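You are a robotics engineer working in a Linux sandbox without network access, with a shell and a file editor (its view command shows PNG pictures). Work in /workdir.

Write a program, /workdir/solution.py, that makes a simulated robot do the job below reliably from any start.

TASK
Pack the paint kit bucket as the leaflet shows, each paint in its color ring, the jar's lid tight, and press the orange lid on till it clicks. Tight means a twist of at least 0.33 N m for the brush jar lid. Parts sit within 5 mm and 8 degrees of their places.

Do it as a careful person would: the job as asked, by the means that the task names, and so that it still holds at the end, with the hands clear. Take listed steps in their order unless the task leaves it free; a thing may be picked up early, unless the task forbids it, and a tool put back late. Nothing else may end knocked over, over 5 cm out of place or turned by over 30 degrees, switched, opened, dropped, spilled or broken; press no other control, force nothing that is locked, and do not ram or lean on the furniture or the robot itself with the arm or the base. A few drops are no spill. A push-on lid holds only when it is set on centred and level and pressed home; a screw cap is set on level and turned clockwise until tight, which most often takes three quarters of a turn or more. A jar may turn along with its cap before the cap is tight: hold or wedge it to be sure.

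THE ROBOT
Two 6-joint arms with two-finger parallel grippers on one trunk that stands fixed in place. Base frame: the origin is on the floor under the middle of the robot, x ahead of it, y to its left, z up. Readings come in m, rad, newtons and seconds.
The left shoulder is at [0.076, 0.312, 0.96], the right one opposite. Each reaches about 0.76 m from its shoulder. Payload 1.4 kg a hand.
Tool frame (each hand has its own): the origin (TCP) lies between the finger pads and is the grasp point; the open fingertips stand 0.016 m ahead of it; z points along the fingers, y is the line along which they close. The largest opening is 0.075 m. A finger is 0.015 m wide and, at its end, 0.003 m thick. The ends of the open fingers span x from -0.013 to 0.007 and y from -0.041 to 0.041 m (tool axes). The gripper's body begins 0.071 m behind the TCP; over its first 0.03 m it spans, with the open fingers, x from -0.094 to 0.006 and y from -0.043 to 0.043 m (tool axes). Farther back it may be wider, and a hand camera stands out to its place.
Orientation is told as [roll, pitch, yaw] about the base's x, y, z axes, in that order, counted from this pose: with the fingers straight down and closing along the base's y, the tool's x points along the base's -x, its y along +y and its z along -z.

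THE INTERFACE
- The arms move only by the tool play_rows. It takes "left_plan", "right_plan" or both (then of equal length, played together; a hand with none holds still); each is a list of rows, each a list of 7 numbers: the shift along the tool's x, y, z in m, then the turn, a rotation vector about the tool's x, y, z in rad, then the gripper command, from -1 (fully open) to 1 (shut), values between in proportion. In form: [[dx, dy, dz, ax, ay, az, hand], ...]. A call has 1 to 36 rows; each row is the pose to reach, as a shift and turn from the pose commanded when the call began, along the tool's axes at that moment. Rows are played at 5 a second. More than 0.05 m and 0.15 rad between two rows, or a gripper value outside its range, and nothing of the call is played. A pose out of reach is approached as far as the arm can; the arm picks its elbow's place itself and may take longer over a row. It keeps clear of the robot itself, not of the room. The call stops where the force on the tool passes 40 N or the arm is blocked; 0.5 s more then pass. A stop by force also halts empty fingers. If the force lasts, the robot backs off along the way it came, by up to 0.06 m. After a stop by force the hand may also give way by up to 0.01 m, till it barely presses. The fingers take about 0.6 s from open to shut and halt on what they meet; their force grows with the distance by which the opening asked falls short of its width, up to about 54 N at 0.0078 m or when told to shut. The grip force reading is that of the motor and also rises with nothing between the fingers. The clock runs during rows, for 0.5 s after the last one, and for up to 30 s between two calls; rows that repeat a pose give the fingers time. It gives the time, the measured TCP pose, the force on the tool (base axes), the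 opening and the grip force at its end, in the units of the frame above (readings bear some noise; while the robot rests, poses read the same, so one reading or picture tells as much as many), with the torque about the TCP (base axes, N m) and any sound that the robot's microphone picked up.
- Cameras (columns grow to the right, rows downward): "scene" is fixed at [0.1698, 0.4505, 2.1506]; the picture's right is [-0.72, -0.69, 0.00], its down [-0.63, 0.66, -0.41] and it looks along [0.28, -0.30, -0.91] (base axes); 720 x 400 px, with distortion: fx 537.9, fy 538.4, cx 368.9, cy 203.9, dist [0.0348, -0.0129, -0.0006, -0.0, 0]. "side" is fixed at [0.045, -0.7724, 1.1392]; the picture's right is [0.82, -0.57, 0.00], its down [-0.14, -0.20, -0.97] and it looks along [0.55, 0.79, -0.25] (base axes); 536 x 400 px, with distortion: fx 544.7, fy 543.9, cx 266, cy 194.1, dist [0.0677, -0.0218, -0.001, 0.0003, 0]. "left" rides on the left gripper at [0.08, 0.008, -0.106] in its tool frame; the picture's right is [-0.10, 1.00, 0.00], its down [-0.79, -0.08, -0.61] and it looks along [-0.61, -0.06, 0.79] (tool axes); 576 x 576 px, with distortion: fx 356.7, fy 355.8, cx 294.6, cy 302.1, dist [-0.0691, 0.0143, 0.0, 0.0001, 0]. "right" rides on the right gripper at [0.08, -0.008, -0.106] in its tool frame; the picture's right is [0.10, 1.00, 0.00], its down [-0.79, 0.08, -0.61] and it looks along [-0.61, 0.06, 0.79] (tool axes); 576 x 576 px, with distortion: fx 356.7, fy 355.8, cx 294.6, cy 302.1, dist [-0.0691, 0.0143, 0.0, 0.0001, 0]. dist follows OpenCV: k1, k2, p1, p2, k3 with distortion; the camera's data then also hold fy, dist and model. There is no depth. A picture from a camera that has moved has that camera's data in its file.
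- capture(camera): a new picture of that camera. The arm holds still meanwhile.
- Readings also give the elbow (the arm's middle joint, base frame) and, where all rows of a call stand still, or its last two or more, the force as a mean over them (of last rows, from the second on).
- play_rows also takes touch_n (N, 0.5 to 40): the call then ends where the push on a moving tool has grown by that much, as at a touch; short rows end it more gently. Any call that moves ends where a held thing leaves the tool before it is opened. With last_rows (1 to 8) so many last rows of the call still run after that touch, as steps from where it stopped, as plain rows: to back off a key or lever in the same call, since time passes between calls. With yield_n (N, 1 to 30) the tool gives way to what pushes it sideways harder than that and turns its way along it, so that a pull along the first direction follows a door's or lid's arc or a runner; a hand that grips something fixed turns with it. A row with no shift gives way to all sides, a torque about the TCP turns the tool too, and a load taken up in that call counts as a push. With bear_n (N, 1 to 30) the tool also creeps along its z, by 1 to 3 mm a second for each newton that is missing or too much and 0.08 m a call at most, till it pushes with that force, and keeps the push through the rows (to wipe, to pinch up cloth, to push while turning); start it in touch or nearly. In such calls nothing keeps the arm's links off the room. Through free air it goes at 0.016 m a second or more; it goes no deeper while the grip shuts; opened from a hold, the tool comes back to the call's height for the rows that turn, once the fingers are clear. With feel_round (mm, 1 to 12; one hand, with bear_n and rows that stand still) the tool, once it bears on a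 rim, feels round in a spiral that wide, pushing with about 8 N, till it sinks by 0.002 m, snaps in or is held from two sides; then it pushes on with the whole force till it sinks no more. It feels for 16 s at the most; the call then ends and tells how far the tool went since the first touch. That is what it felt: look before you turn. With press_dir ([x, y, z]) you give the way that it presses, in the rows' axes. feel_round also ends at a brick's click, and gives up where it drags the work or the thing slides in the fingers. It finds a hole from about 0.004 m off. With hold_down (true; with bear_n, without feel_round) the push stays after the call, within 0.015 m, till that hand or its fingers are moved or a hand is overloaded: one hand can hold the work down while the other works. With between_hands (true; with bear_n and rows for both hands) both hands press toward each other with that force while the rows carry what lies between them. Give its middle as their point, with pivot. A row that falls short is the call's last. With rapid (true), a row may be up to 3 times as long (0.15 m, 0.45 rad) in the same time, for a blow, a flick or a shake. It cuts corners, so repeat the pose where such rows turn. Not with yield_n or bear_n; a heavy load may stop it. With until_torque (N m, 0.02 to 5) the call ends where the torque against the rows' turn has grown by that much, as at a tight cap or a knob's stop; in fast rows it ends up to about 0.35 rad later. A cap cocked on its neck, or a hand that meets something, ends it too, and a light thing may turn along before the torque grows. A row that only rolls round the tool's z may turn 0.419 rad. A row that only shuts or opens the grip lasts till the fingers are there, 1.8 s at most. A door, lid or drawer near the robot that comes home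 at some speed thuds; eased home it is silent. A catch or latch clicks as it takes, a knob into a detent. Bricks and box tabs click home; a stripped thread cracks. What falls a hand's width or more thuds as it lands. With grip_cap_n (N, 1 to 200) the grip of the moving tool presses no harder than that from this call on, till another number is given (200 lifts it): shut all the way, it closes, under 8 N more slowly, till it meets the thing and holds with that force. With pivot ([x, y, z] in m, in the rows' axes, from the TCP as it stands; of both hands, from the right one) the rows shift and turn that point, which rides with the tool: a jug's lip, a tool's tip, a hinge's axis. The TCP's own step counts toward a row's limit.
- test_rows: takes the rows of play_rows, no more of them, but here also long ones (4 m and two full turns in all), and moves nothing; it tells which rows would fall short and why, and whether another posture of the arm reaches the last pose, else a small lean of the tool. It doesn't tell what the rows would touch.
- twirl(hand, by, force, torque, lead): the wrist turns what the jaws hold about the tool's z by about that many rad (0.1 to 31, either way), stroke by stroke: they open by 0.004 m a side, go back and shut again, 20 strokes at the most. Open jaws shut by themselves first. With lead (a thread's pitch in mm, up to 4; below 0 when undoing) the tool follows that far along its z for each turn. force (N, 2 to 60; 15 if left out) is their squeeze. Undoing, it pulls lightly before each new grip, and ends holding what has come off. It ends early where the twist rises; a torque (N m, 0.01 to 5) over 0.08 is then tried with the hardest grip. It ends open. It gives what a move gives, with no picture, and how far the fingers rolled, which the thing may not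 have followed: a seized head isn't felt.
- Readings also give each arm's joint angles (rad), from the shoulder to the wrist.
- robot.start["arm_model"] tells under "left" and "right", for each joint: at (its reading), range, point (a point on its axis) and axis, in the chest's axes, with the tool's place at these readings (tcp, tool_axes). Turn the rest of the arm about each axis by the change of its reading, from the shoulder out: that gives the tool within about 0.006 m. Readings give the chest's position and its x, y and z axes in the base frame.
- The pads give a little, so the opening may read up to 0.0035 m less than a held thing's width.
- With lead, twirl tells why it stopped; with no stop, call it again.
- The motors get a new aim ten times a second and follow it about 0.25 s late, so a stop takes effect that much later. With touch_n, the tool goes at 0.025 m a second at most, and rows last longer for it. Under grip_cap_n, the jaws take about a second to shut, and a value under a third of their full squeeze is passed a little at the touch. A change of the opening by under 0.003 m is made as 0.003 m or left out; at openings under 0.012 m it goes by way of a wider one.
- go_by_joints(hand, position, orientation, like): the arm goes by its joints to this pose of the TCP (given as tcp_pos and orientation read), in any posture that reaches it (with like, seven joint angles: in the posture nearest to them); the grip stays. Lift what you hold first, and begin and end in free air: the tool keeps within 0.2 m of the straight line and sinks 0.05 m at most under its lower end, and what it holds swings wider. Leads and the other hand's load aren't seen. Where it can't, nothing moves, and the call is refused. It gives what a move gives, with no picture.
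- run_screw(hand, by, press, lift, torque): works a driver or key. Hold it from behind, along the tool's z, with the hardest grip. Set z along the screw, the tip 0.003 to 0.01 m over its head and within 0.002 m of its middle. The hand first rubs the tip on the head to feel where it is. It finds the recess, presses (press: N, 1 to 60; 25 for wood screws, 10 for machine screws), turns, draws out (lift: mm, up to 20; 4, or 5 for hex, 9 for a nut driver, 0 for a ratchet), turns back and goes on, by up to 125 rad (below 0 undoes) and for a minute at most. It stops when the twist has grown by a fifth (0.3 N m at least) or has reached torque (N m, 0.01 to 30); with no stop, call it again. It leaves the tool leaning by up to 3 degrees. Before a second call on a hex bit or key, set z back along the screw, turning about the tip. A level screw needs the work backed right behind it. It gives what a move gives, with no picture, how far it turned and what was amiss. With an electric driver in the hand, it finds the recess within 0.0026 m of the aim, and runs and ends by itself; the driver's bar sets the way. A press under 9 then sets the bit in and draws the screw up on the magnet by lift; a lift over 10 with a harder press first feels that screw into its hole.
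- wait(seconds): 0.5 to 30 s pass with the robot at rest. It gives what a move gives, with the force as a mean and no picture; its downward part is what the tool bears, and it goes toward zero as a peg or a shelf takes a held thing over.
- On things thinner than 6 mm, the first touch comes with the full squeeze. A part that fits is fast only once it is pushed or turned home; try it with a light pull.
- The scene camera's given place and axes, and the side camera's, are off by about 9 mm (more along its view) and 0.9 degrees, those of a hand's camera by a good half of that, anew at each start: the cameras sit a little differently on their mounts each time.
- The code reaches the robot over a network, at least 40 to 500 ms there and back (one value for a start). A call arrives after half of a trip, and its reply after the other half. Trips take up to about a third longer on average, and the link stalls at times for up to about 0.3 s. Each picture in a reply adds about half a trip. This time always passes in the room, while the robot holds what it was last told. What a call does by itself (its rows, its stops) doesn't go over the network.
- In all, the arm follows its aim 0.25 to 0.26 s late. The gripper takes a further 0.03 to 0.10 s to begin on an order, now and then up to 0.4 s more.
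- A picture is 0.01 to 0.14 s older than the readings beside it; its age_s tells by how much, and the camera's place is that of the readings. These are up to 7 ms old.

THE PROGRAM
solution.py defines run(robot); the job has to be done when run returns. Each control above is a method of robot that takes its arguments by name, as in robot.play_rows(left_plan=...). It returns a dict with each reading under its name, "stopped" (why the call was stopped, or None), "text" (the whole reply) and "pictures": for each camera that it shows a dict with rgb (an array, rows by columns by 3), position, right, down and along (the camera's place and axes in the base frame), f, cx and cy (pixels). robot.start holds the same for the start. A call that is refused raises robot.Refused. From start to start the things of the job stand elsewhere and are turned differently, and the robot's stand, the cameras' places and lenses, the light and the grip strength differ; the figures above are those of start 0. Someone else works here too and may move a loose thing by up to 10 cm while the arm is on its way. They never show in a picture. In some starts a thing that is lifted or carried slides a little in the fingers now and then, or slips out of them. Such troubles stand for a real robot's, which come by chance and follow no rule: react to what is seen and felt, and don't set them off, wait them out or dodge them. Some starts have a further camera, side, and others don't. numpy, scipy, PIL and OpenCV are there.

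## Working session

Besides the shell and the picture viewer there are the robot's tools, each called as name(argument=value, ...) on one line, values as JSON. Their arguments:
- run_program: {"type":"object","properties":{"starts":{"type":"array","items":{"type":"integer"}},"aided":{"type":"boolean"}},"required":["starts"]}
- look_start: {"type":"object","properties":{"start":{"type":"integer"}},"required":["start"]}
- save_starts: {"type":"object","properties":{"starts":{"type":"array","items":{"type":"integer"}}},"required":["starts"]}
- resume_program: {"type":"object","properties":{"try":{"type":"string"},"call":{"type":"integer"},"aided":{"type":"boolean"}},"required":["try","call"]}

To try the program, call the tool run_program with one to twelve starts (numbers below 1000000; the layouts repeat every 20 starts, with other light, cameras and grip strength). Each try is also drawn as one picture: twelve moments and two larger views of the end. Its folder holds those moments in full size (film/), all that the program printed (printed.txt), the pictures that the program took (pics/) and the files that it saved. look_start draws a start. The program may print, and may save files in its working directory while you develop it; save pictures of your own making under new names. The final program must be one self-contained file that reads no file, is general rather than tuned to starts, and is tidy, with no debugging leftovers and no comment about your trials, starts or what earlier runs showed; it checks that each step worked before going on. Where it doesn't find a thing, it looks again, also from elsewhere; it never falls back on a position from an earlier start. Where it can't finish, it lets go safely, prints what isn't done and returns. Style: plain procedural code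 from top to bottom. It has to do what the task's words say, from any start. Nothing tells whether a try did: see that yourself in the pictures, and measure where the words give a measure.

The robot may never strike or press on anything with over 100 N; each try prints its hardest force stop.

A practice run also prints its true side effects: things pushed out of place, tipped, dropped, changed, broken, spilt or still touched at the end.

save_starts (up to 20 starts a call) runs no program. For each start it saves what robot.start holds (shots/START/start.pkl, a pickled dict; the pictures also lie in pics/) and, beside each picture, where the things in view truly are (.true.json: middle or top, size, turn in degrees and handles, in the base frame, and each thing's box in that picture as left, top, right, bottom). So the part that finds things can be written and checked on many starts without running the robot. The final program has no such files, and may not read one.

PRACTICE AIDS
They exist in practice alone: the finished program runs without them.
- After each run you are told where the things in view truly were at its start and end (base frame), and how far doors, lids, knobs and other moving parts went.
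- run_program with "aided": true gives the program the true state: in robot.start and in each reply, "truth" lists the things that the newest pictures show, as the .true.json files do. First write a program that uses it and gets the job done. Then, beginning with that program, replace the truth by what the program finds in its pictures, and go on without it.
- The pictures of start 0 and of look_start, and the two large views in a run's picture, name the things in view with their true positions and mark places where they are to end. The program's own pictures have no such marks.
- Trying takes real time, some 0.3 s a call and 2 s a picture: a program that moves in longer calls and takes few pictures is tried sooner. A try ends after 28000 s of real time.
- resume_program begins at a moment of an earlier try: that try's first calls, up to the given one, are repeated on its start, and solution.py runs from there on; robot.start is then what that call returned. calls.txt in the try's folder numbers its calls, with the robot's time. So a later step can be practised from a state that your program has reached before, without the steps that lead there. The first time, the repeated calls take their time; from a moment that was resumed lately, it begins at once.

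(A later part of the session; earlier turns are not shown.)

run_program(starts=[33,34,35,36,37,38,39,40,41,42,43,44], aided=true)

```text
start 33: the program ran to its end; ended at 1869 s after 944 calls; force stops 0; side effects: none; picture: runs/050_start33/film.png
truly, at the start (base frame, m): paint caddy middle [0.505, -0.29, 0.791], turned -90.0 degrees; travel paint middle [0.455, 0.253, 0.79], turned -16.0 degrees; travel paint middle [0.525, 0.385, 0.79], turned 95.0 degrees; travel paint middle [0.455, 0.385, 0.79], turned -90.0 degrees; travel paint middle [0.525, 0.253, 0.79], turned 169.0 degrees; travel paint middle [0.455, 0.187, 0.79], turned 21.0 degrees; travel paint middle [0.455, 0.319, 0.79], turned -53.0 degrees; varnish bottle middle [0.525, 0.319, 0.79], turned -10.0 degrees; brush jar middle [0.525, 0.187, 0.787], turned -90.0 degrees; brush tray middle [0.68, -0.295, 0.766], turned -90.0 degrees; short foam brush middle [0.445, -0.01, 0.757], turned -90.0 degrees; sponge dauber middle [0.45, -0.14, 0.764], turned -90.0 degrees; short foam brush middle [0.5, -0.01, 0.757], turned -90.0 degrees; sponge dauber middle [0.515, -0.14, 0.764], turned -90.0 degrees; brush jar lid middle [0.455, 0.13, 0.757], turned -90.0 degrees; paint kit lid middle [0.665, 0.285, 0.768], turned -90.0 degrees
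truly, at the end (base frame, m): paint caddy middle [0.464, -0.026, 0.795], turned -91.0 degrees; travel paint middle [0.426, 0.044, 0.798], turned -60.0 degrees; travel paint middle [0.425, -0.003, 0.798], turned 178.0 degrees; travel paint middle [0.424, -0.047, 0.798], turned 168.0 degrees; travel paint middle [0.504, 0.041, 0.798], turned 179.0 degrees; travel paint middle [0.504, -0.004, 0.798], turned -24.0 degrees; travel paint middle [0.502, -0.05, 0.798], turned -98.0 degrees; varnish bottle middle [0.5, -0.095, 0.798], turned -53.0 degrees; brush jar middle [0.426, -0.094, 0.795], turned -152.0 degrees; brush tray middle [0.465, -0.026, 0.864], turned -91.0 degrees; short foam brush middle [0.418, -0.024, 0.859], turned -91.0 degrees; sponge dauber middle [0.468, 0.041, 0.866], turned 145.0 degrees; short foam brush middle [0.511, -0.025, 0.859], turned -92.0 degrees; sponge dauber middle [0.462, -0.091, 0.866], turned -65.0 degrees; brush jar lid middle [0.426, -0.094, 0.829], turned 168.0 degrees; paint kit lid middle [0.466, -0.026, 0.893], turned -91.0 degrees
the jar's lid is tight: 0.61 N m
[944 1868s] END real 2379

start 34: the program ran to its end; ended at 1753 s after 909 calls; force stops 0; side effects: none; picture: runs/050_start34/film.png
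truly, at the start (base frame, m): paint caddy middle [0.505, -0.29, 0.791], turned -90.0 degrees; travel paint middle [0.455, 0.253, 0.79], turned -16.0 degrees; travel paint middle [0.525, 0.385, 0.79], turned 95.0 degrees; travel paint middle [0.455, 0.385, 0.79], turned -90.0 degrees; travel paint middle [0.525, 0.253, 0.79], turned 169.0 degrees; travel paint middle [0.455, 0.187, 0.79], turned 21.0 degrees; travel paint middle [0.455, 0.319, 0.79], turned -53.0 degrees; varnish bottle middle [0.525, 0.319, 0.79], turned -10.0 degrees; brush jar middle [0.525, 0.187, 0.787], turned -90.0 degrees; brush tray middle [0.68, -0.295, 0.766], turned -90.0 degrees; short foam brush middle [0.445, -0.01, 0.757], turned -90.0 degrees; sponge dauber middle [0.45, -0.14, 0.764], turned -90.0 degrees; short foam brush middle [0.5, -0.01, 0.757], turned -90.0 degrees; sponge dauber middle [0.515, -0.14, 0.764], turned -90.0 degrees; brush jar lid middle [0.455, 0.13, 0.757], turned -90.0 degrees; paint kit lid middle [0.665, 0.285, 0.768], turned -90.0 degrees
truly, at the end (base frame, m): paint caddy middle [0.463, -0.025, 0.795], turned -90.0 degrees; travel paint middle [0.423, 0.045, 0.798], turned -56.0 degrees; travel paint middle [0.423, -0.002, 0.798], turned -171.0 degrees; travel paint middle [0.423, -0.047, 0.798], turned 169.0 degrees; travel paint middle [0.501, 0.043, 0.798], turned -174.0 degrees; travel paint middle [0.502, -0.002, 0.798], turned -25.0 degrees; travel paint middle [0.501, -0.048, 0.798], turned -98.0 degrees; varnish bottle middle [0.5, -0.095, 0.798], turned -82.0 degrees; brush jar middle [0.426, -0.094, 0.795], turned -153.0 degrees; brush tray middle [0.463, -0.026, 0.864], turned -89.0 degrees; short foam brush middle [0.508, -0.026,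 0.859], turned -90.0 degrees; sponge dauber middle [0.462, -0.092, 0.866], turned -91.0 degrees; short foam brush middle [0.416, -0.029, 0.859], turned -90.0 degrees; sponge dauber middle [0.463, 0.042, 0.866], turned 173.0 degrees; brush jar lid middle [0.426, -0.094, 0.829], turned 12.0 degrees; paint kit lid middle [0.463, -0.025, 0.893], turned -90.0 degrees
the jar's lid is tight: 0.65 N m
[909 1753s] END real 2334

start 35: the program ran to its end; ended at 1607 s after 842 calls; force stops 0; side effects: none; picture: runs/050_start35/film.png
truly, at the start (base frame, m): paint caddy middle [0.505, -0.29, 0.791], turned -90.0 degrees; travel paint middle [0.455, 0.253, 0.79], turned -16.0 degrees; travel paint middle [0.525, 0.385, 0.79], turned 95.0 degrees; travel paint middle [0.455, 0.385, 0.79], turned -90.0 degrees; travel paint middle [0.525, 0.253, 0.79], turned 169.0 degrees; travel paint middle [0.455, 0.187, 0.79], turned 21.0 degrees; travel paint middle [0.455, 0.319, 0.79], turned -53.0 degrees; varnish bottle middle [0.525, 0.319, 0.79], turned -10.0 degrees; brush jar middle [0.525, 0.187, 0.787], turned -90.0 degrees; brush tray middle [0.68, -0.295, 0.766], turned -90.0 degrees; short foam brush middle [0.445, -0.01, 0.757], turned -90.0 degrees; sponge dauber middle [0.45, -0.14, 0.764], turned -90.0 degrees; short foam brush middle [0.5, -0.01, 0.757], turned -90.0 degrees; sponge dauber middle [0.515, -0.14, 0.764], turned -90.0 degrees; brush jar lid middle [0.455, 0.13, 0.757], turned -90.0 degrees; paint kit lid middle [0.665, 0.285, 0.768], turned -90.0 degrees
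truly, at the end (base frame, m): paint caddy middle [0.461, -0.028, 0.795], turned -89.0 degrees; travel paint middle [0.42, 0.041, 0.798], turned -101.0 degrees; travel paint middle [0.421, -0.005, 0.798], turned -9.0 degrees; travel paint middle [0.422, -0.052, 0.798], turned 170.0 degrees; travel paint middle [0.498, 0.04, 0.798], turned -171.0 degrees; travel paint middle [0.498, -0.004, 0.798], turned -9.0 degrees; travel paint middle [0.499, -0.05, 0.798], turned -99.0 degrees; varnish bottle middle [0.499, -0.095, 0.798], turned -59.0 degrees; brush tray middle [0.461, -0.029, 0.864], turned -88.0 degrees; short foam brush middle [0.506, -0.025, 0.859], turned -88.0 degrees; sponge dauber middle [0.459, 0.039, 0.866], turned 137.0 degrees; short foam brush middle [0.415, -0.032, 0.859], turned -88.0 degrees; sponge dauber middle [0.461, -0.095, 0.866], turned -104.0 degrees; brush jar lid middle [0.425, -0.098, 0.829], turned -14.0 degrees; paint kit lid middle [0.462, -0.029, 0.893], turned -88.0 degrees
the jar's lid is tight: 0.60 N m
[842 1607s] END real 2070

start 36: the program ran to its end; ended at 1685 s after 884 calls; force stops 0; side effects: none; picture: runs/050_start36/film.png
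truly, at the start (base frame, m): paint caddy middle [0.505, -0.29, 0.791], turned -90.0 degrees; travel paint middle [0.455, 0.253, 0.79], turned -16.0 degrees; travel paint middle [0.525, 0.385, 0.79], turned 95.0 degrees; travel paint middle [0.455, 0.385, 0.79], turned -90.0 degrees; travel paint middle [0.525, 0.253, 0.79], turned 169.0 degrees; travel paint middle [0.455, 0.187, 0.79], turned 21.0 degrees; travel paint middle [0.455, 0.319, 0.79], turned -53.0 degrees; varnish bottle middle [0.525, 0.319, 0.79], turned -10.0 degrees; brush jar middle [0.525, 0.187, 0.787], turned -90.0 degrees; brush tray middle [0.68, -0.295, 0.766], turned -90.0 degrees; short foam brush middle [0.445, -0.01, 0.757], turned -90.0 degrees; sponge dauber middle [0.45, -0.14, 0.764], turned -90.0 degrees; short foam brush middle [0.5, -0.01, 0.757], turned -90.0 degrees; sponge dauber middle [0.515, -0.14, 0.764], turned -90.0 degrees; brush jar lid middle [0.455, 0.13, 0.757], turned -90.0 degrees; paint kit lid middle [0.665, 0.285, 0.768], turned -90.0 degrees
truly, at the end (base frame, m): paint caddy middle [0.48, -0.029, 0.795], turned -91.0 degrees; travel paint middle [0.441, 0.04, 0.798], turned 61.0 degrees; travel paint middle [0.441, -0.005, 0.798], turned -7.0 degrees; travel paint middle [0.439, -0.051, 0.798], turned -104.0 degrees; travel paint middle [0.518, 0.04, 0.798], turned 167.0 degrees; travel paint middle [0.518, -0.006, 0.798], turned -3.0 degrees; travel paint middle [0.517, -0.052, 0.798], turned -97.0 degrees; varnish bottle middle [0.516, -0.097, 0.798], turned -70.0 degrees; brush jar middle [0.443, -0.096, 0.795], turned -174.0 degrees; brush tray middle [0.479, -0.027, 0.864], turned -91.0 degrees; short foam brush middle [0.526, -0.028, 0.859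], turned -92.0 degrees; sponge dauber middle [0.479, 0.04, 0.866], turned -48.0 degrees; short foam brush middle [0.433, -0.029, 0.859], turned -91.0 degrees; sponge dauber middle [0.477, -0.094, 0.866], turned -13.0 degrees; brush jar lid middle [0.443, -0.096, 0.829], turned 142.0 degrees; paint kit lid middle [0.48, -0.027, 0.893], turned -91.0 degrees
the jar's lid is tight: 0.63 N m
[884 1685s] END real 2173

start 37: the program ran to its end; ended at 1488 s after 786 calls; force stops 0; side effects: none; picture: runs/050_start37/film.png
truly, at the start (base frame, m): paint caddy middle [0.505, -0.29, 0.791], turned -90.0 degrees; travel paint middle [0.455, 0.253, 0.79], turned -16.0 degrees; travel paint middle [0.525, 0.385, 0.79], turned 95.0 degrees; travel paint middle [0.455, 0.385, 0.79], turned -90.0 degrees; travel paint middle [0.525, 0.253, 0.79], turned 169.0 degrees; travel paint middle [0.455, 0.187, 0.79], turned 21.0 degrees; travel paint middle [0.455, 0.319, 0.79], turned -53.0 degrees; varnish bottle middle [0.525, 0.319, 0.79], turned -10.0 degrees; brush jar middle [0.525, 0.187, 0.787], turned -90.0 degrees; brush tray middle [0.68, -0.295, 0.766], turned -90.0 degrees; short foam brush middle [0.445, -0.01, 0.757], turned -90.0 degrees; sponge dauber middle [0.45, -0.14, 0.764], turned -90.0 degrees; short foam brush middle [0.5, -0.01, 0.757], turned -90.0 degrees; sponge dauber middle [0.515, -0.14, 0.764], turned -90.0 degrees; brush jar lid middle [0.455, 0.13, 0.757], turned -90.0 degrees; paint kit lid middle [0.665, 0.285, 0.768], turned -90.0 degrees
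truly, at the end (base frame, m): paint caddy middle [0.465, -0.018, 0.795], turned -90.0 degrees; travel paint middle [0.426, 0.051, 0.798], turned 63.0 degrees; travel paint middle [0.426, 0.006, 0.798], turned -11.0 degrees; travel paint middle [0.426, -0.04, 0.798], turned -176.0 degrees; travel paint middle [0.503, 0.051, 0.798], turned -174.0 degrees; travel paint middle [0.503, 0.005, 0.798], turned -14.0 degrees; travel paint middle [0.505, -0.04, 0.798], turned -113.0 degrees; varnish bottle middle [0.503, -0.087, 0.798], turned -67.0 degrees; brush jar middle [0.429, -0.086, 0.795], turned -174.0 degrees; brush tray middle [0.465, -0.016, 0.864], turned -90.0 degrees; short foam brush middle [0.418, -0.015, 0.859], turned -90.0 degrees; sponge dauber middle [0.463, -0.082, 0.866], turned -93.0 degrees; short foam brush middle [0.511, -0.018, 0.859], turned -90.0 degrees; sponge dauber middle [0.464, 0.052, 0.866], turned -179.0 degrees; brush jar lid middle [0.429, -0.086, 0.828], turned -170.0 degrees; paint kit lid middle [0.466, -0.016, 0.893], turned -90.0 degrees
the jar's lid is tight: 0.63 N m
[786 1488s] END real 1986

start 38: the program ran to its end; ended at 1703 s after 799 calls; force stops 0; side effects: none; picture: runs/050_start38/film.png
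truly, at the start (base frame, m): paint caddy middle [0.505, -0.29, 0.791], turned -90.0 degrees; travel paint middle [0.455, 0.253, 0.79], turned -16.0 degrees; travel paint middle [0.525, 0.385, 0.79], turned 95.0 degrees; travel paint middle [0.455, 0.385, 0.79], turned -90.0 degrees; travel paint middle [0.525, 0.253, 0.79], turned 169.0 degrees; travel paint middle [0.455, 0.187, 0.79], turned 21.0 degrees; travel paint middle [0.455, 0.319, 0.79], turned -53.0 degrees; varnish bottle middle [0.525, 0.319, 0.79], turned -10.0 degrees; brush jar middle [0.525, 0.187, 0.787], turned -90.0 degrees; brush tray middle [0.68, -0.295, 0.766], turned -90.0 degrees; short foam brush middle [0.445, -0.01, 0.757], turned -90.0 degrees; sponge dauber middle [0.45, -0.14, 0.764], turned -90.0 degrees; short foam brush middle [0.5, -0.01, 0.757], turned -90.0 degrees; sponge dauber middle [0.515, -0.14, 0.764], turned -90.0 degrees; brush jar lid middle [0.455, 0.13, 0.757], turned -90.0 degrees; paint kit lid middle [0.665, 0.285, 0.768], turned -90.0 degrees
truly, at the end (base frame, m): paint caddy middle [0.45, -0.037, 0.795], turned -100.0 degrees; travel paint middle [0.423, 0.037, 0.798], turned -23.0 degrees; travel paint middle [0.415, -0.006, 0.798], turned -15.0 degrees; travel paint middle [0.409, -0.052, 0.798], turned 159.0 degrees; travel paint middle [0.5, 0.024, 0.798], turned 176.0 degrees; travel paint middle [0.492, -0.02, 0.798], turned -26.0 degrees; travel paint middle [0.485, -0.065, 0.798], turned -102.0 degrees; varnish bottle middle [0.476, -0.112, 0.798], turned -69.0 degrees; brush jar middle [0.403, -0.099, 0.795], turned -162.0 degrees; brush tray middle [0.45, -0.036, 0.864], turned -101.0 degrees; short foam brush middle [0.495, -0.047, 0.859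], turned -101.0 degrees; sponge dauber middle [0.462, 0.029, 0.866], turned 161.0 degrees; short foam brush middle [0.404, -0.03, 0.859], turned -101.0 degrees; sponge dauber middle [0.436, -0.101, 0.866], turned -7.0 degrees; brush jar lid middle [0.403, -0.099, 0.828], turned 67.0 degrees; paint kit lid middle [0.45, -0.036, 0.893], turned -100.0 degrees
the jar's lid is tight: 0.65 N m
[799 1703s] END real 2105

start 39: the program ran to its end; ended at 1519 s after 806 calls; force stops 0; side effects: none; picture: runs/050_start39/film.png
truly, at the start (base frame, m): paint caddy middle [0.505, -0.29, 0.791], turned -90.0 degrees; travel paint middle [0.455, 0.253, 0.79], turned -16.0 degrees; travel paint middle [0.525, 0.385, 0.79], turned 95.0 degrees; travel paint middle [0.455, 0.385, 0.79], turned -90.0 degrees; travel paint middle [0.525, 0.253, 0.79], turned 169.0 degrees; travel paint middle [0.455, 0.187, 0.79], turned 21.0 degrees; travel paint middle [0.455, 0.319, 0.79], turned -53.0 degrees; varnish bottle middle [0.525, 0.319, 0.79], turned -10.0 degrees; brush jar middle [0.525, 0.187, 0.787], turned -90.0 degrees; brush tray middle [0.68, -0.295, 0.766], turned -90.0 degrees; short foam brush middle [0.445, -0.01, 0.757], turned -90.0 degrees; sponge dauber middle [0.45, -0.14, 0.764], turned -90.0 degrees; short foam brush middle [0.5, -0.01, 0.757], turned -90.0 degrees; sponge dauber middle [0.515, -0.14, 0.764], turned -90.0 degrees; brush jar lid middle [0.455, 0.13, 0.757], turned -90.0 degrees; paint kit lid middle [0.665, 0.285, 0.768], turned -90.0 degrees
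truly, at the end (base frame, m): paint caddy middle [0.46, -0.028, 0.795], turned -94.0 degrees; travel paint middle [0.425, 0.044, 0.798], turned -116.0 degrees; travel paint middle [0.422, -0.002, 0.798], turned -9.0 degrees; travel paint middle [0.419, -0.047, 0.798], turned 169.0 degrees; travel paint middle [0.502, 0.037, 0.798], turned -173.0 degrees; travel paint middle [0.499, -0.008, 0.798], turned -15.0 degrees; travel paint middle [0.496, -0.053, 0.798], turned -105.0 degrees; varnish bottle middle [0.492, -0.098, 0.798], turned -58.0 degrees; brush jar middle [0.419, -0.093, 0.795], turned 152.0 degrees; brush tray middle [0.461, -0.028, 0.864], turned -93.0 degrees; short foam brush middle [0.41, -0.382, 0.757], turned -91.0 degrees; sponge dauber middle [0.413, 0.131, 0.764], turned -44.0 degrees; short foam brush middle [0.414, 0.377, 0.757], turned -90.0 degrees; sponge dauber middle [0.452, -0.432, 0.764], turned 21.0 degrees; brush jar lid middle [0.419, -0.093, 0.829], turned 17.0 degrees; paint kit lid middle [0.665, 0.285, 0.768], turned -90.0 degrees
the jar's lid is tight: 0.60 N m
trying again, as no way was found to bring the brush 1 to its place
trying again, as no way was found to bring the brush 1 to its place
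(f"no way was found to bring the {name} to its place")
RuntimeError: no way was found to bring the brush 1 to its place

[806 1519s] END real 2068

start 40: the program ran to its end; ended at 1531 s after 768 calls; force stops 0; side effects: none; picture: runs/050_start40/film.png
truly, at the start (base frame, m): paint caddy middle [0.505, -0.29, 0.791], turned -90.0 degrees; travel paint middle [0.455, 0.253, 0.79], turned -16.0 degrees; travel paint middle [0.525, 0.385, 0.79], turned 95.0 degrees; travel paint middle [0.455, 0.385, 0.79], turned -90.0 degrees; travel paint middle [0.525, 0.253, 0.79], turned 169.0 degrees; travel paint middle [0.455, 0.187, 0.79], turned 21.0 degrees; travel paint middle [0.455, 0.319, 0.79], turned -53.0 degrees; varnish bottle middle [0.525, 0.319, 0.79], turned -10.0 degrees; brush jar middle [0.525, 0.187, 0.787], turned -90.0 degrees; brush tray middle [0.68, -0.295, 0.766], turned -90.0 degrees; short foam brush middle [0.445, -0.01, 0.757], turned -90.0 degrees; sponge dauber middle [0.45, -0.14, 0.764], turned -90.0 degrees; short foam brush middle [0.5, -0.01, 0.757], turned -90.0 degrees; sponge dauber middle [0.515, -0.14, 0.764], turned -90.0 degrees; brush jar lid middle [0.455, 0.13, 0.757], turned -90.0 degrees; paint kit lid middle [0.665, 0.285, 0.768], turned -90.0 degrees
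truly, at the end (base frame, m): paint caddy middle [0.459, -0.027, 0.795], turned -90.0 degrees; travel paint middle [0.419, 0.044, 0.798], turned -106.0 degrees; travel paint middle [0.419, -0.002, 0.798], turned -8.0 degrees; travel paint middle [0.419, -0.048, 0.798], turned 156.0 degrees; travel paint middle [0.497, 0.042, 0.798], turned -178.0 degrees; travel paint middle [0.496, -0.004, 0.798], turned -13.0 degrees; travel paint middle [0.496, -0.049, 0.798], turned -94.0 degrees; varnish bottle middle [0.496, -0.096, 0.798], turned -87.0 degrees; brush jar middle [0.421, -0.096, 0.795], turned 163.0 degrees; brush tray middle [0.458, -0.027, 0.864], turned -90.0 degrees; short foam brush middle [0.505, -0.028, 0.859], turned -90.0 degrees; sponge dauber middle [0.456, 0.038, 0.866], turned -76.0 degrees; short foam brush middle [0.412, -0.027, 0.859], turned -89.0 degrees; sponge dauber middle [0.457, -0.093, 0.866], turned -35.0 degrees; brush jar lid middle [0.421, -0.096, 0.828], turned 142.0 degrees; paint kit lid middle [0.459, -0.027, 0.893], turned -90.0 degrees
the jar's lid is tight: 0.64 N m
[768 1531s] END real 1894

start 41: the program ran to its end; ended at 1453 s after 781 calls; force stops 0; side effects: none; picture: runs/050_start41/film.png
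truly, at the start (base frame, m): paint caddy middle [0.505, -0.29, 0.791], turned -90.0 degrees; travel paint middle [0.455, 0.253, 0.79], turned -16.0 degrees; travel paint middle [0.525, 0.385, 0.79], turned 95.0 degrees; travel paint middle [0.455, 0.385, 0.79], turned -90.0 degrees; travel paint middle [0.525, 0.253, 0.79], turned 169.0 degrees; travel paint middle [0.455, 0.187, 0.79], turned 21.0 degrees; travel paint middle [0.455, 0.319, 0.79], turned -53.0 degrees; varnish bottle middle [0.525, 0.319, 0.79], turned -10.0 degrees; brush jar middle [0.525, 0.187, 0.787], turned -90.0 degrees; brush tray middle [0.68, -0.295, 0.766], turned -90.0 degrees; short foam brush middle [0.445, -0.01, 0.757], turned -90.0 degrees; sponge dauber middle [0.45, -0.14, 0.764], turned -90.0 degrees; short foam brush middle [0.5, -0.01, 0.757], turned -90.0 degrees; sponge dauber middle [0.515, -0.14, 0.764], turned -90.0 degrees; brush jar lid middle [0.455, 0.13, 0.757], turned -90.0 degrees; paint kit lid middle [0.665, 0.285, 0.768], turned -90.0 degrees
truly, at the end (base frame, m): paint caddy middle [0.465, -0.017, 0.795], turned -89.0 degrees; travel paint middle [0.425, 0.052, 0.798], turned 65.0 degrees; travel paint middle [0.426, 0.007, 0.798], turned -11.0 degrees; travel paint middle [0.427, -0.039, 0.798], turned 163.0 degrees; travel paint middle [0.503, 0.051, 0.798], turned -175.0 degrees; travel paint middle [0.503, 0.007, 0.798], turned -18.0 degrees; travel paint middle [0.504, -0.038, 0.798], turned -96.0 degrees; varnish bottle middle [0.503, -0.084, 0.798], turned -86.0 degrees; brush jar middle [0.429, -0.086, 0.795], turned -138.0 degrees; brush tray middle [0.465, -0.016, 0.864], turned -89.0 degrees; short foam brush middle [0.511, -0.017, 0.859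], turned -89.0 degrees; sponge dauber middle [0.464, -0.083, 0.866], turned -95.0 degrees; short foam brush middle [0.418, -0.018, 0.859], turned -90.0 degrees; sponge dauber middle [0.465, 0.049, 0.866], turned -13.0 degrees; brush jar lid middle [0.429, -0.086, 0.828], turned 179.0 degrees; paint kit lid middle [0.465, -0.017, 0.893], turned -89.0 degrees
the jar's lid is tight: 0.66 N m
[781 1453s] END real 1920

start 42: the program ran to its end; ended at 1583 s after 789 calls; force stops 0; side effects: none; picture: runs/050_start42/film.png
truly, at the start (base frame, m): paint caddy middle [0.505, -0.29, 0.791], turned -90.0 degrees; travel paint middle [0.455, 0.253, 0.79], turned -16.0 degrees; travel paint middle [0.525, 0.385, 0.79], turned 95.0 degrees; travel paint middle [0.455, 0.385, 0.79], turned -90.0 degrees; travel paint middle [0.525, 0.253, 0.79], turned 169.0 degrees; travel paint middle [0.455, 0.187, 0.79], turned 21.0 degrees; travel paint middle [0.455, 0.319, 0.79], turned -53.0 degrees; varnish bottle middle [0.525, 0.319, 0.79], turned -10.0 degrees; brush jar middle [0.525, 0.187, 0.787], turned -90.0 degrees; brush tray middle [0.68, -0.295, 0.766], turned -90.0 degrees; short foam brush middle [0.445, -0.01, 0.757], turned -90.0 degrees; sponge dauber middle [0.45, -0.14, 0.764], turned -90.0 degrees; short foam brush middle [0.5, -0.01, 0.757], turned -90.0 degrees; sponge dauber middle [0.515, -0.14, 0.764], turned -90.0 degrees; brush jar lid middle [0.455, 0.13, 0.757], turned -90.0 degrees; paint kit lid middle [0.665, 0.285, 0.768], turned -90.0 degrees
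truly, at the end (base frame, m): paint caddy middle [0.452, -0.021, 0.795], turned -94.0 degrees; travel paint middle [0.418, 0.052, 0.798], turned -62.0 degrees; travel paint middle [0.414, 0.005, 0.798], turned -145.0 degrees; travel paint middle [0.412, -0.04, 0.798], turned 159.0 degrees; travel paint middle [0.495, 0.044, 0.798], turned 179.0 degrees; travel paint middle [0.492, -0.001, 0.798], turned -12.0 degrees; travel paint middle [0.489, -0.046, 0.798], turned -95.0 degrees; varnish bottle middle [0.485, -0.091, 0.798], turned -62.0 degrees; brush jar middle [0.411, -0.087, 0.795], turned -166.0 degrees; brush tray middle [0.453, -0.021, 0.864], turned -94.0 degrees; short foam brush middle [0.407, -0.021, 0.859], turned -93.0 degrees; sponge dauber middle [0.457, 0.045, 0.866], turned 115.0 degrees; short foam brush middle [0.499, -0.026, 0.859], turned -94.0 degrees; sponge dauber middle [0.447, -0.087, 0.866], turned -9.0 degrees; brush jar lid middle [0.411, -0.087, 0.829], turned -128.0 degrees; paint kit lid middle [0.453, -0.021, 0.893], turned -94.0 degrees
the jar's lid is tight: 0.64 N m
[789 1583s] END real 2053

start 43: the program ran to its end; ended at 1705 s after 872 calls; force stops 0; side effects: none; picture: runs/050_start43/film.png
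truly, at the start (base frame, m): paint caddy middle [0.505, -0.29, 0.791], turned -90.0 degrees; travel paint middle [0.455, 0.253, 0.79], turned -16.0 degrees; travel paint middle [0.525, 0.385, 0.79], turned 95.0 degrees; travel paint middle [0.455, 0.385, 0.79], turned -90.0 degrees; travel paint middle [0.525, 0.253, 0.79], turned 169.0 degrees; travel paint middle [0.455, 0.187, 0.79], turned 21.0 degrees; travel paint middle [0.455, 0.319, 0.79], turned -53.0 degrees; varnish bottle middle [0.525, 0.319, 0.79], turned -10.0 degrees; brush jar middle [0.525, 0.187, 0.787], turned -90.0 degrees; brush tray middle [0.68, -0.295, 0.766], turned -90.0 degrees; short foam brush middle [0.445, -0.01, 0.757], turned -90.0 degrees; sponge dauber middle [0.45, -0.14, 0.764], turned -90.0 degrees; short foam brush middle [0.5, -0.01, 0.757], turned -90.0 degrees; sponge dauber middle [0.515, -0.14, 0.764], turned -90.0 degrees; brush jar lid middle [0.455, 0.13, 0.757], turned -90.0 degrees; paint kit lid middle [0.665, 0.285, 0.768], turned -90.0 degrees
truly, at the end (base frame, m): paint caddy middle [0.461, -0.023, 0.795], turned -91.0 degrees; travel paint middle [0.422, 0.047, 0.798], turned -90.0 degrees; travel paint middle [0.423, 0.002, 0.798], turned -8.0 degrees; travel paint middle [0.421, -0.044, 0.798], turned 170.0 degrees; travel paint middle [0.5, 0.045, 0.798], turned -179.0 degrees; travel paint middle [0.5, 0.0, 0.798], turned -7.0 degrees; travel paint middle [0.499, -0.046, 0.798], turned -103.0 degrees; varnish bottle middle [0.497, -0.091, 0.798], turned -93.0 degrees; brush jar middle [0.423, -0.092, 0.795], turned -136.0 degrees; brush tray middle [0.461, -0.024, 0.864], turned -90.0 degrees; short foam brush middle [0.507, -0.024, 0.859],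 turned -90.0 degrees; sponge dauber middle [0.459, -0.09, 0.866], turned -85.0 degrees; short foam brush middle [0.414, -0.023, 0.859], turned -90.0 degrees; sponge dauber middle [0.46, 0.041, 0.866], turned 35.0 degrees; brush jar lid middle [0.423, -0.092, 0.828], turned -174.0 degrees; paint kit lid middle [0.462, -0.023, 0.893], turned -90.0 degrees
the jar's lid is tight: 0.61 N m
[872 1705s] END real 2158

start 44: the program ran to its end; ended at 1563 s after 820 calls; force stops 0; side effects: none; picture: runs/050_start44/film.png
truly, at the start (base frame, m): paint caddy middle [0.505, -0.29, 0.791], turned -90.0 degrees; travel paint middle [0.455, 0.253, 0.79], turned -16.0 degrees; travel paint middle [0.525, 0.385, 0.79], turned 95.0 degrees; travel paint middle [0.455, 0.385, 0.79], turned -90.0 degrees; travel paint middle [0.525, 0.253, 0.79], turned 169.0 degrees; travel paint middle [0.455, 0.187, 0.79], turned 21.0 degrees; travel paint middle [0.455, 0.319, 0.79], turned -53.0 degrees; varnish bottle middle [0.525, 0.319, 0.79], turned -10.0 degrees; brush jar middle [0.525, 0.187, 0.787], turned -90.0 degrees; brush tray middle [0.68, -0.295, 0.766], turned -90.0 degrees; short foam brush middle [0.445, -0.01, 0.757], turned -90.0 degrees; sponge dauber middle [0.45, -0.14, 0.764], turned -90.0 degrees; short foam brush middle [0.5, -0.01, 0.757], turned -90.0 degrees; sponge dauber middle [0.515, -0.14, 0.764], turned -90.0 degrees; brush jar lid middle [0.455, 0.13, 0.757], turned -90.0 degrees; paint kit lid middle [0.665, 0.285, 0.768], turned -90.0 degrees
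truly, at the end (base frame, m): paint caddy middle [0.463, -0.028, 0.795], turned -89.0 degrees; travel paint middle [0.422, 0.042, 0.798], turned -105.0 degrees; travel paint middle [0.423, -0.004, 0.798], turned -13.0 degrees; travel paint middle [0.423, -0.05, 0.798], turned 169.0 degrees; travel paint middle [0.5, 0.041, 0.798], turned -177.0 degrees; travel paint middle [0.502, -0.005, 0.798], turned -10.0 degrees; travel paint middle [0.502, -0.05, 0.798], turned -116.0 degrees; varnish bottle middle [0.501, -0.096, 0.798], turned -59.0 degrees; brush jar middle [0.427, -0.097, 0.795], turned -156.0 degrees; brush tray middle [0.463, -0.026, 0.864], turned -89.0 degrees; short foam brush middle [0.508, -0.026, 0.859], turned -89.0 degrees; sponge dauber middle [0.461, 0.039, 0.866], turned -86.0 degrees; short foam brush middle [0.416, -0.029, 0.859], turned -89.0 degrees; sponge dauber middle [0.462, -0.093, 0.866], turned -129.0 degrees; brush jar lid middle [0.427, -0.097, 0.829], turned 168.0 degrees; paint kit lid middle [0.464, -0.027, 0.893], turned -89.0 degrees
trying again, as the cap could not be brought to its place
the jar's lid is tight: 0.67 N m
[820 1563s] END real 2106
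```

```bash
cd /workdir && cat sm && ./sm 50 39 | cut -c1-220 | tail -60
```

```text
#!/bin/bash
# sm run [start]: compact summary of a log
for d in /workdir/runs/$(printf %03d $1)_start${2:-*}; do echo "#### $d"; python3 - $d/dbg/log.txt <<'P'
import sys,re
o=''
for l in open(sys.argv[1]):
    m=re.match(r'\[(\d+)\] +(.*)',l)
    if not m: continue
    c,t=m.groups()
    if t.startswith('== STEP'):
        p=t.split()
        if o.endswith('] '): o=o[:o.rfind('\n')]
        o+=f"\n{p[2]} {' '.join(p[4:-2])} [{c}] "
    elif t.startswith('take') and ' at ' in t: p=t.split(); o+=f"{p[-7][0].upper()}{p[-3]}/{p[-1]} "
    elif t=='take -> False': o+=f'TAKE-FAIL[{c}] '
    elif t=='set_down -> False': o+=f'SET-FAIL[{c}] '
    elif t.startswith('lower'): o+='x' if 'False' in t else 'v '
    elif t.startswith('set ') and 'None' in t: o+='->('+' '.join(x.split('.')[0] for x in re.findall(r'-?[\d.]+',t[t.index('['):])[:2])+') '
    elif t.startswith('hunt') and '->' not in t: o+=t+' '
    elif t.startswith('feel'): o+='f'
    elif t.startswith(('screw_on','regrip','lift_jar','tighten','draw_near')): o+=t.replace(' -> ',':').replace(':True','').replace(':None','')+' '
    elif t.startswith('!'): o+='{'+t[2:90]+'} ' if 'feel_round' not in t else ''
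    elif t.startswith(('END','NOTE')): o+=t+' '
    elif t.startswith(('Trace','~')) : o+='ERR '
print(o); L=open(sys.argv[1]).read().split('\n'); print(*[l for l in L if 'Error' in l][-1:])
P
done
#### /workdir/runs/050_start39

0 brush 1 [11] R8/91 ->(421 -377) v 
1 brush 2 [37] L21/-91 ->(409 387) v 
2 cap [69] R37/61 ->(522 -411) v 
3 dauber 1 [94] R22/-1 ->(414 138) v 
4 dauber 2 [118] R0/-89 ->(466 -424) v 
13 bucket [141] L37/2 ->(455 -30) v 
14 caddy [173] R30/91 v 
15 jar [199] L37/23 xv 
16 cap [236] R0/45 xv screw_on regrip regrip tighten v 
17 varnish [390] L37/-14 v 
18 yellow [420] L22/-7 v 
19 orange [447] L22/-3 v 
20 red [480] L0/7 v 
21 purple [507] L30/4 v 
22 blue [541] L22/3 v 
23 green [567] L22/-6 v 
24 tray [595] R45/1 xxxxxxxxxxSET-FAIL[766] v 
25 brush 1 [789] hunt bucket hunt brush 1 hunt bucket hunt brush 1 END real 2068 
RuntimeError: no way was found to bring the brush 1 to its place
```

View /workdir/runs/050_start38/film.png

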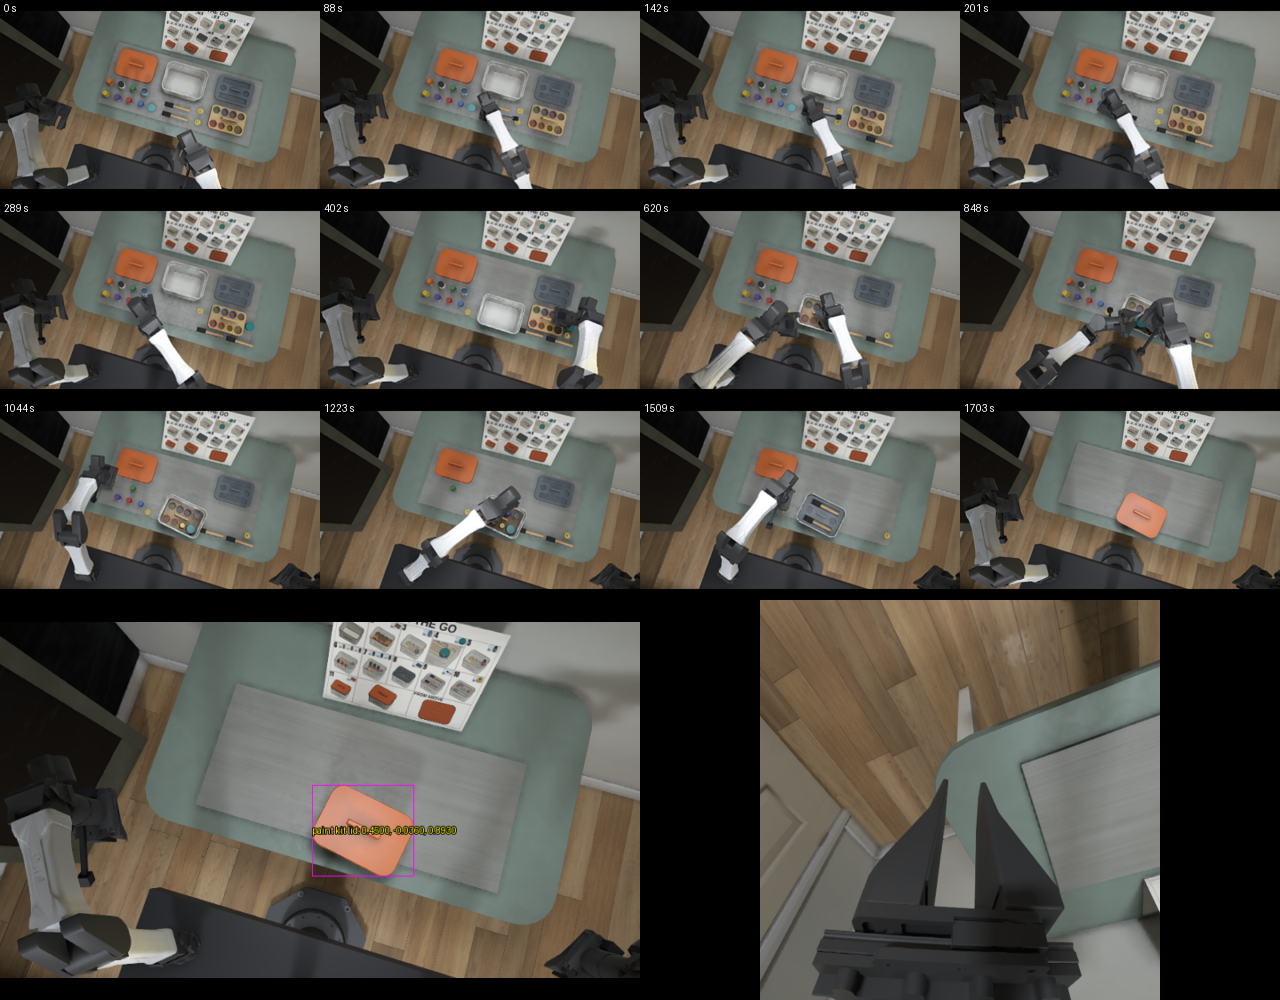

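```bash
cd /workdir && ./sm 50 | grep -v -E '^[0-9]+ [a-z 0-9]+ \[[0-9]+\] [LR][0-9]+/-?[0-9]+ (->\([-0-9 ]+\) )?v $' | cut -c1-260
```

```text
#### /workdir/runs/050_start33

3 dauber 1 [88] L30/-28 ->(415 143) SET-FAIL[108] hunt dauber 2 NOTE found_anew dauber 2 by [-45.2  78.7  -0. ] ->(408 419) v 
16 cap [233] R0/-90 v screw_on regrip regrip tighten xv 
24 tray [588] R37/-0 xxxxxxxxxxSET-FAIL[752] v 
29 lid [892] draw_near L30/-90 v {play_rows {} heard: snap} END real 2379 

#### /workdir/runs/050_start34

16 cap [228] R10/90 xv screw_on regrip regrip tighten v 
24 tray [559] R37/1 xxxxxxxxxxSET-FAIL[705] xxv 
29 lid [862] draw_near L30/-90 v {play_rows {} heard: snap} END real 2334 

#### /workdir/runs/050_start35

1 brush 2 [33] R21/91 TAKE-FAIL[56] R21/91 ->(415 -238) v 
16 cap [241] R0/90 xv screw_on regrip regrip tighten v 
20 red [486] L0/-3 xv 
25 brush 1 [646] R8/-0 ->(465 -297) v R20/-91 v 
29 lid [789] draw_near L30/-89 v {play_rows {} heard: snap} END real 2070 

#### /workdir/runs/050_start36

16 cap [237] R10/-120 v screw_on regrip regrip tighten v 
20 red [498] L15/3 xv 
21 purple [536] L37/-3 xv 
24 tray [632] R37/-1 xv 
27 dauber 1 [754] L22/0 xv 
29 lid [829] draw_near L37/-90 v {play_rows {} heard: snap} END real 2173 

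#### /workdir/runs/050_start37

16 cap [221] R10/-120 xv screw_on regrip regrip tighten v 
29 lid [731] draw_near L37/-90 v {play_rows {} heard: snap} END real 1986 

#### /workdir/runs/050_start38

16 cap [225] R0/-0 xxv screw_on regrip regrip tighten v 
29 lid [752] draw_near L37/-90 v {play_rows {} heard: snap} END real 2105 

#### /workdir/runs/050_start39

15 jar [199] L37/23 xv 
16 cap [236] R0/45 xv screw_on regrip regrip tighten v 
24 tray [595] R45/1 xxxxxxxxxxSET-FAIL[766] v 
25 brush 1 [789] hunt bucket hunt brush 1 hunt bucket hunt brush 1 END real 2068 
RuntimeError: no way was found to bring the brush 1 to its place
#### /workdir/runs/050_start40

16 cap [229] R10/-120 v screw_on regrip regrip tighten v 
29 lid [717] draw_near L30/-90 v {play_rows {} heard: snap} END real 1894 

#### /workdir/runs/050_start41

16 cap [217] R10/-120 v screw_on regrip regrip tighten v 
17 varnish [359] L37/14 {play_rows {} stopped in row 6 (left hand): the held thing left the tool; the commanded p} SET-FAIL[371] NOTE LOST varnish at [531.8 310.3 113. ] hunt varnish L37/-1 v 
20 red [459] L15/-2 NOTE slid red by [ 1.2  2.1 -7.3] v 
24 tray [567] R37/-1 xv 
29 lid [730] draw_near L37/-89 v {play_rows {} heard: snap} END real 1920 

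#### /workdir/runs/050_start42

13 bucket [139] L37/0 ->(455 -30) NOTE slid bucket by [ -0.5   0.  -17.3] v 
16 cap [232] R10/105 v screw_on regrip regrip tighten v 
24 tray [567] R37/0 xv 
29 lid [734] draw_near L37/-89 v {play_rows {} heard: snap} END real 2053 

#### /workdir/runs/050_start43

16 cap [232] R10/-120 v screw_on regrip regrip tighten v 
24 tray [597] R37/-0 {play_rows {} heard: thud | stopped in row 11 (right hand): the held thing left the tool;} SET-FAIL[609] NOTE LOST tray at [ 674.3 -295.8  196.9] hunt tray R30/0 v 
27 dauber 1 [724] R22/0 xv 
29 lid [792] draw_near L30/-90 xv {play_rows {} heard: snap} END real 2158 

#### /workdir/runs/050_start44

16 cap [222] R10/-120 NOTE slid cap by [-1.5 -2.3 -4.5] v SET-FAIL[271] hunt cap hunt bucket hunt cap screw_on regrip regrip tighten v 
26 brush 2 [643] R8/90 SET-FAIL[657] hunt bucket NOTE found_anew bucket by [-0.7  2.2 -0.5] v 
29 lid [730] draw_near L30/-90 xxxv {play_rows {} heard: snap} END real 2106 
```

```bash
cd /workdir && ./pe 50 39 24 | cut -c1-200 | head -120; cat src/f_plan.py
```

```text
153 0.81/315 err [13. 7. -5.3] tilt 0.3/0	[631]  False from [-0.2 0.7 -1.8] to [6.4 5.3 36.5] q2 1.63  Fz -0.7->5.4
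159 0.83/309 err [12.9 7.1 -5.6] tilt 0.1/0	[647]  False from [0.4 -0.5 -2. ] to [4.6 2. 36.1] q2 1.64  Fz 0.8->4.2
163 0.77/311 err [12.5 5.8 -5. ] tilt 0.3/0	[658]  False from [-1.7 -0.5 0.5] to [1.3 2. 33.7] q2 1.64  Fz -0.6->4.1
169 0.85/312 err [12.1 5.7 -4.8] tilt 0.3/0	[674]  False from [-0.4 1.6 -0.2] to [3.4 4.8 36.3] q2 1.67  Fz -0.1->4.4
177 0.84/325 err [11.3 5.2 -5.6] tilt 0.4/0	[697]  False from [2.1 0.5 -0.3] to [8.6 6.4 36.1] q2 1.65  Fz -0.3->4.4
185 0.80/320 err [11.9 5.7 -5.9] tilt 0.4/0	[718]  False from [0.2 -1.4 -0.3] to [4.6 -4. 28.6] q2 1.69  Fz -1.3->10.9
189 0.84/322 err [11. 7.3 -5.5] tilt 0.5/0	[729]  False from [-1.4 1.4 0.9] to [1.2 3.8 35.5] q2 1.69  Fz -0.1->6.6
193 0.81/324 err [9.9 6.2 -5.6] tilt 0.3/0	[740]  False from [1.2 1.8 -0.1] to [6. 5.9 36.1] q2 1.68  Fz 0.0->6.0
197 0.83/320 err [10.3 6.5 -5.8] tilt 0.2/0	[751]  False from [1.8 -1.6 1.7] to [7.4 3.1 36.5] q2 1.68  Fz -0.5->3.5
201 0.78/307 err [10.6 5.9 -5.6] tilt 0.3/0	[762]  False from [-2.7 -2.2 -3.1] to [0.1 0.5 34. ] q2 1.70  Fz -0.4->3.8
208 0.92/204 err [10.7 6.7 -5.3] tilt 1.6/2	[785]  True from [0.1 -0.2 -1.1] to [2.6 2.3 1. ] q2 1.77  Fz 0.5->4.3
# ---------------------------------------------------------------- choosing grasps and spots

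PAD = np.array([-2, 0, 5]) * MM
LEANS = np.array([-45, -30, -20, -10, 0, 8, 15, 22, 30, 37, 45, 52, 60]) * DEG
AWKWARD = 0.5 * np.abs(LEANS - 5 * DEG) + 2 * np.maximum(np.abs(LEANS) - 30 * DEG, 0)
END_ON = 1.5 * np.maximum(-LEANS, 0)
GRIPS = dict(  # the point between the pads, the bearing and sideways slant of the fingers, and the width there
    paint=[((0, 0, 74), 0, 0, 26)], varnish=[((0, 0, 74), 0, 0, 32)], jar=[((0, 0, 70), 0, 0, 38.8)],
    cap=[((0, 0, 13), 0, 0, 45)], closed=[((0, 0, 76), 0, 0, 45)], dauber=[((0, 0, 28), 0, 0, 14)],
    brush=[((x, -8, z), yaw, slant, 16) for yaw in (90, -90)
           for x, z, slant in ((0, 12, 0), (2, 13.6, 20), (-2, 13.6, -20), (3.5, 14.6, 28), (-3.5, 14.6, -28))],
    caddy=[((0, y, 74), yaw, 0, 10.2) for y in (0, -15, 15) for yaw in (90, -90)],
    tray=[((0, 0, 26.5), yaw, 0, 9.2) for yaw in (90, -90)] + [((2, 0, 28), 0, 0, 56)],
    lid=[((0, y, 30), yaw, 0, 14) for y in (0, -15, 15) for yaw in (90, -90)],
    bucket=[((x, y, 122), 0, 0, 2.8) for x in (0, -20, 20) for y in (-108.4, 108.4)]
    + [((-78, 0, 122), yaw, 0, 2.8) for yaw in (90, -90)])


def grasps_of(w, name):
    """Each way to hold a thing: the tool's pose in the thing's frame, the width there, and what speaks against it."""
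    grasps, widths, against = [], [], []
    kind = "paint" if name in PAINTS else "closed" if name == w.things["cap"].parent else name.split()[0]
    for point, yaw, slant, width in GRIPS[kind]:
        grasps.append(frame(np.multiply(point, MM)) @ spin(Y, slant * DEG) @ pointing(np.zeros(3), yaw * DEG, LEANS) @ frame(-PAD))
        widths.append(np.full(len(LEANS), width * MM))
        against.append((name != "bucket") * abs(point[1]) / 100 + abs(slant) / 40 + AWKWARD + (name in HOLES) * END_ON)
    return np.concatenate(grasps), np.concatenate(widths), np.concatenate(against)


def alike(name, T):
    """The poses that come to the same as T for a thing: all turns of it if it is round."""
    return T @ spin(Z, np.arange(0, 1 if name in TURNS else 360, 15) * DEG)


def merits(w, arm, T, opening, things, lift, target=()):
    """How good tool poses T are, there and on the way up by lift: -1 if out of reach, the room lacking if too tight."""
    shape, T = T.shape[:-2], T.reshape(-1, 4, 4)
    opening, merit = np.broadcast_to(opening, shape).ravel(), np.full(len(T), -1.0)
    k = np.flatnonzero((T[:, 2, 2] < -0.3) & (norm(apply(T, [(-0.044, 0, -0.24)])[:, 0, :2] - arm.points[0, :2]) < 0.56))
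    margin = np.zeros(len(T))
    for dz in (0, lift):
        if len(k):
            found = reach(w, arm, raised(T[k], dz))[1]
            margin[k] = np.minimum(margin[k], found) if dz else found
            k = k[margin[k] > 0.07]
    standing = [t for t in things if t.name != "mat"]
    for width in np.unique(opening[k]):
        m = k[opening[k] == width]
        space = np.min([clearance(arm, raised(T[m], dz), width, standing) for dz in (0, 0.015, 0.04)], 0)
        least = np.minimum(space, clearance(arm, T[m], width, [w.things["mat"], *target]))
        merit[m] = np.where(least > 0, 1.5 * np.sqrt(np.clip(space / 0.012, 0, 1)) + 0.8 * np.minimum(margin[m] / 0.2, 1), least)
    return merit.reshape(shape)


def sighted(arm, merit, T, spot, things):
    """The merits of tool poses T, lessened where other things hide a spot from the hand's camera."""
    eyes = apply(T[merit > 0], [arm.given_mount[:3, 3]])
    lines = eyes + (spot - eyes) * np.linspace(0, 0.88, 24)[:, None]
    merit[merit > 0] *= np.where(room(things, lines, 0.005).min(1) > 3 * MM, 1, 0.4)
    return merit


def steady(w, arm, merit, T):
    """The merits of tool poses T, lessened where the elbow is nearly straight, which makes the tool wander."""
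    if (merit > 0).any():
        merit[merit > 0] *= np.interp(reach(w, arm, T[merit > 0])[0][:, 2], [0.55, 1.0], [0.25, 1])
    return merit


def holds_on(w, name, T, things, cramped=False):
    """For each hand the grasps that it can take on a thing at T, with their merits and the tool's poses.

    In a cramped place the fingers open less, and may graze what stands beside them.
    """
    grasps, widths, against = grasps_of(w, name)
    openings = np.minimum(widths + (0.01 if cramped else 0.03 if name in SOFT else 0.018), 0.075)
    tools, holds = alike(name, T)[None] @ grasps[:, None], []
    for arm in (arm for arm in w.arms.values() if arm.holds in (None, name)):
        merit = merits(w, arm, tools, openings[:, None] - 0.008 * cramped, things, 0.03, [posed(w, name, T)])
        merit = sighted(arm, merit, tools, apply(T, w.things[name].high * [0, 0, 0.7]), things)
        best, k = (merit - 1e-3 * norm(rotvec(tools @ DOWN))).argmax(1), np.flatnonzero(merit.max(1) > 0)
        if len(k):
            holds.append(Record(arm=arm, merit=merit.max(1)[k], tools=tools[k, best[k]], grasps=grasps[k], widths=widths[k],
                                openings=openings[k], against=against[k]))
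    return holds


def holds_now(w, name, things):
    """The same for a thing where it is; if it is in a hand, just that grasp."""
    thing = w.things[name]
    if thing.parent not in HANDS:
        return holds_on(w, name, thing.T, things) or holds_on(w, name, thing.T, things, cramped=True)
    arm = w.arms[thing.parent]
    return [Record(arm=arm, merit=np.array([2.0]), tools=arm.T[None], grasps=(inv(thing.T) @ arm.T)[None],
                   widths=np.array([arm.width]), openings=np.array([arm.width]), against=np.zeros(1))]


def leaving(w, arm, name, seat, things, grasps, widths):
    """For each grasp its best merit at a seat, and the thing's pose, turn and drop for that."""
    turns, drops = alike(name, np.eye(4)), np.linspace(0, seat.drop, 3 if seat.drop else 1)
    poses = np.concatenate([raised(seat_pose(w, seat) @ turns, dz) for dz in drops])
    merit = np.concatenate([merits(w, arm, part[None] @ grasps[:, None], widths[:, None] + 0.007, things, seat.entry - dz + 0.008)
                            for part, dz in zip(np.split(poses, len(drops)), drops)], 1)
    poised = raised(seat_pose(w, seat), seat.entry + 5 * MM)
    tools = (poised @ np.tile(turns, (len(drops), 1, 1)))[None] @ grasps[:, None]
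    merit = sighted(arm, steady(w, arm, merit, tools) if seat.entry else merit, tools, poised[:3, 3], things)
    merit = np.where(merit > 0, merit * (1 - 6 * np.repeat(drops, len(turns))), merit)
    best = (merit - 1e-4 * norm(rotvec(poses[None] @ grasps[:, None] @ DOWN))).argmax(1)
    return merit.max(1), turns[best % len(turns)], drops[best // len(turns)]


def seat_on(parent, local, entry=0.0, drop=0.0, hands=HANDS, hidden=False):
    """A place for a thing.

    entry is how far above it the thing begins to go in, and drop how far it may be let fall.
    A hidden seat can't be seen by the hand that brings the thing.
    """
    return Record(parent=parent, local=local, entry=entry, drop=drop, hands=hands, hidden=hidden)


def seat_pose(w, seat):
    return node_of(w, seat.parent, w.x)[0] @ seat.local


def plan_carry(w, name, holds, seat, things):
    """The best of these holds to take a thing to a seat, or None."""
    best = None
    for hold in (hold for hold in holds if hold.arm.name in seat.hands):
        there = leaving(w, hold.arm, name, seat, things, hold.grasps, hold.widths)[0]
        total = np.where(there > 0, 2 + np.minimum(there, hold.merit) + 0.3 * (there + hold.merit) - hold.against, 0)
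        i = total.argmax()
        if total[i] > (best.merit if best else 0):
            best = Record(arm=hold.arm, tool=hold.tools[i], width=hold.widths[i], opening=hold.openings[i], merit=total[i])
    return best
```

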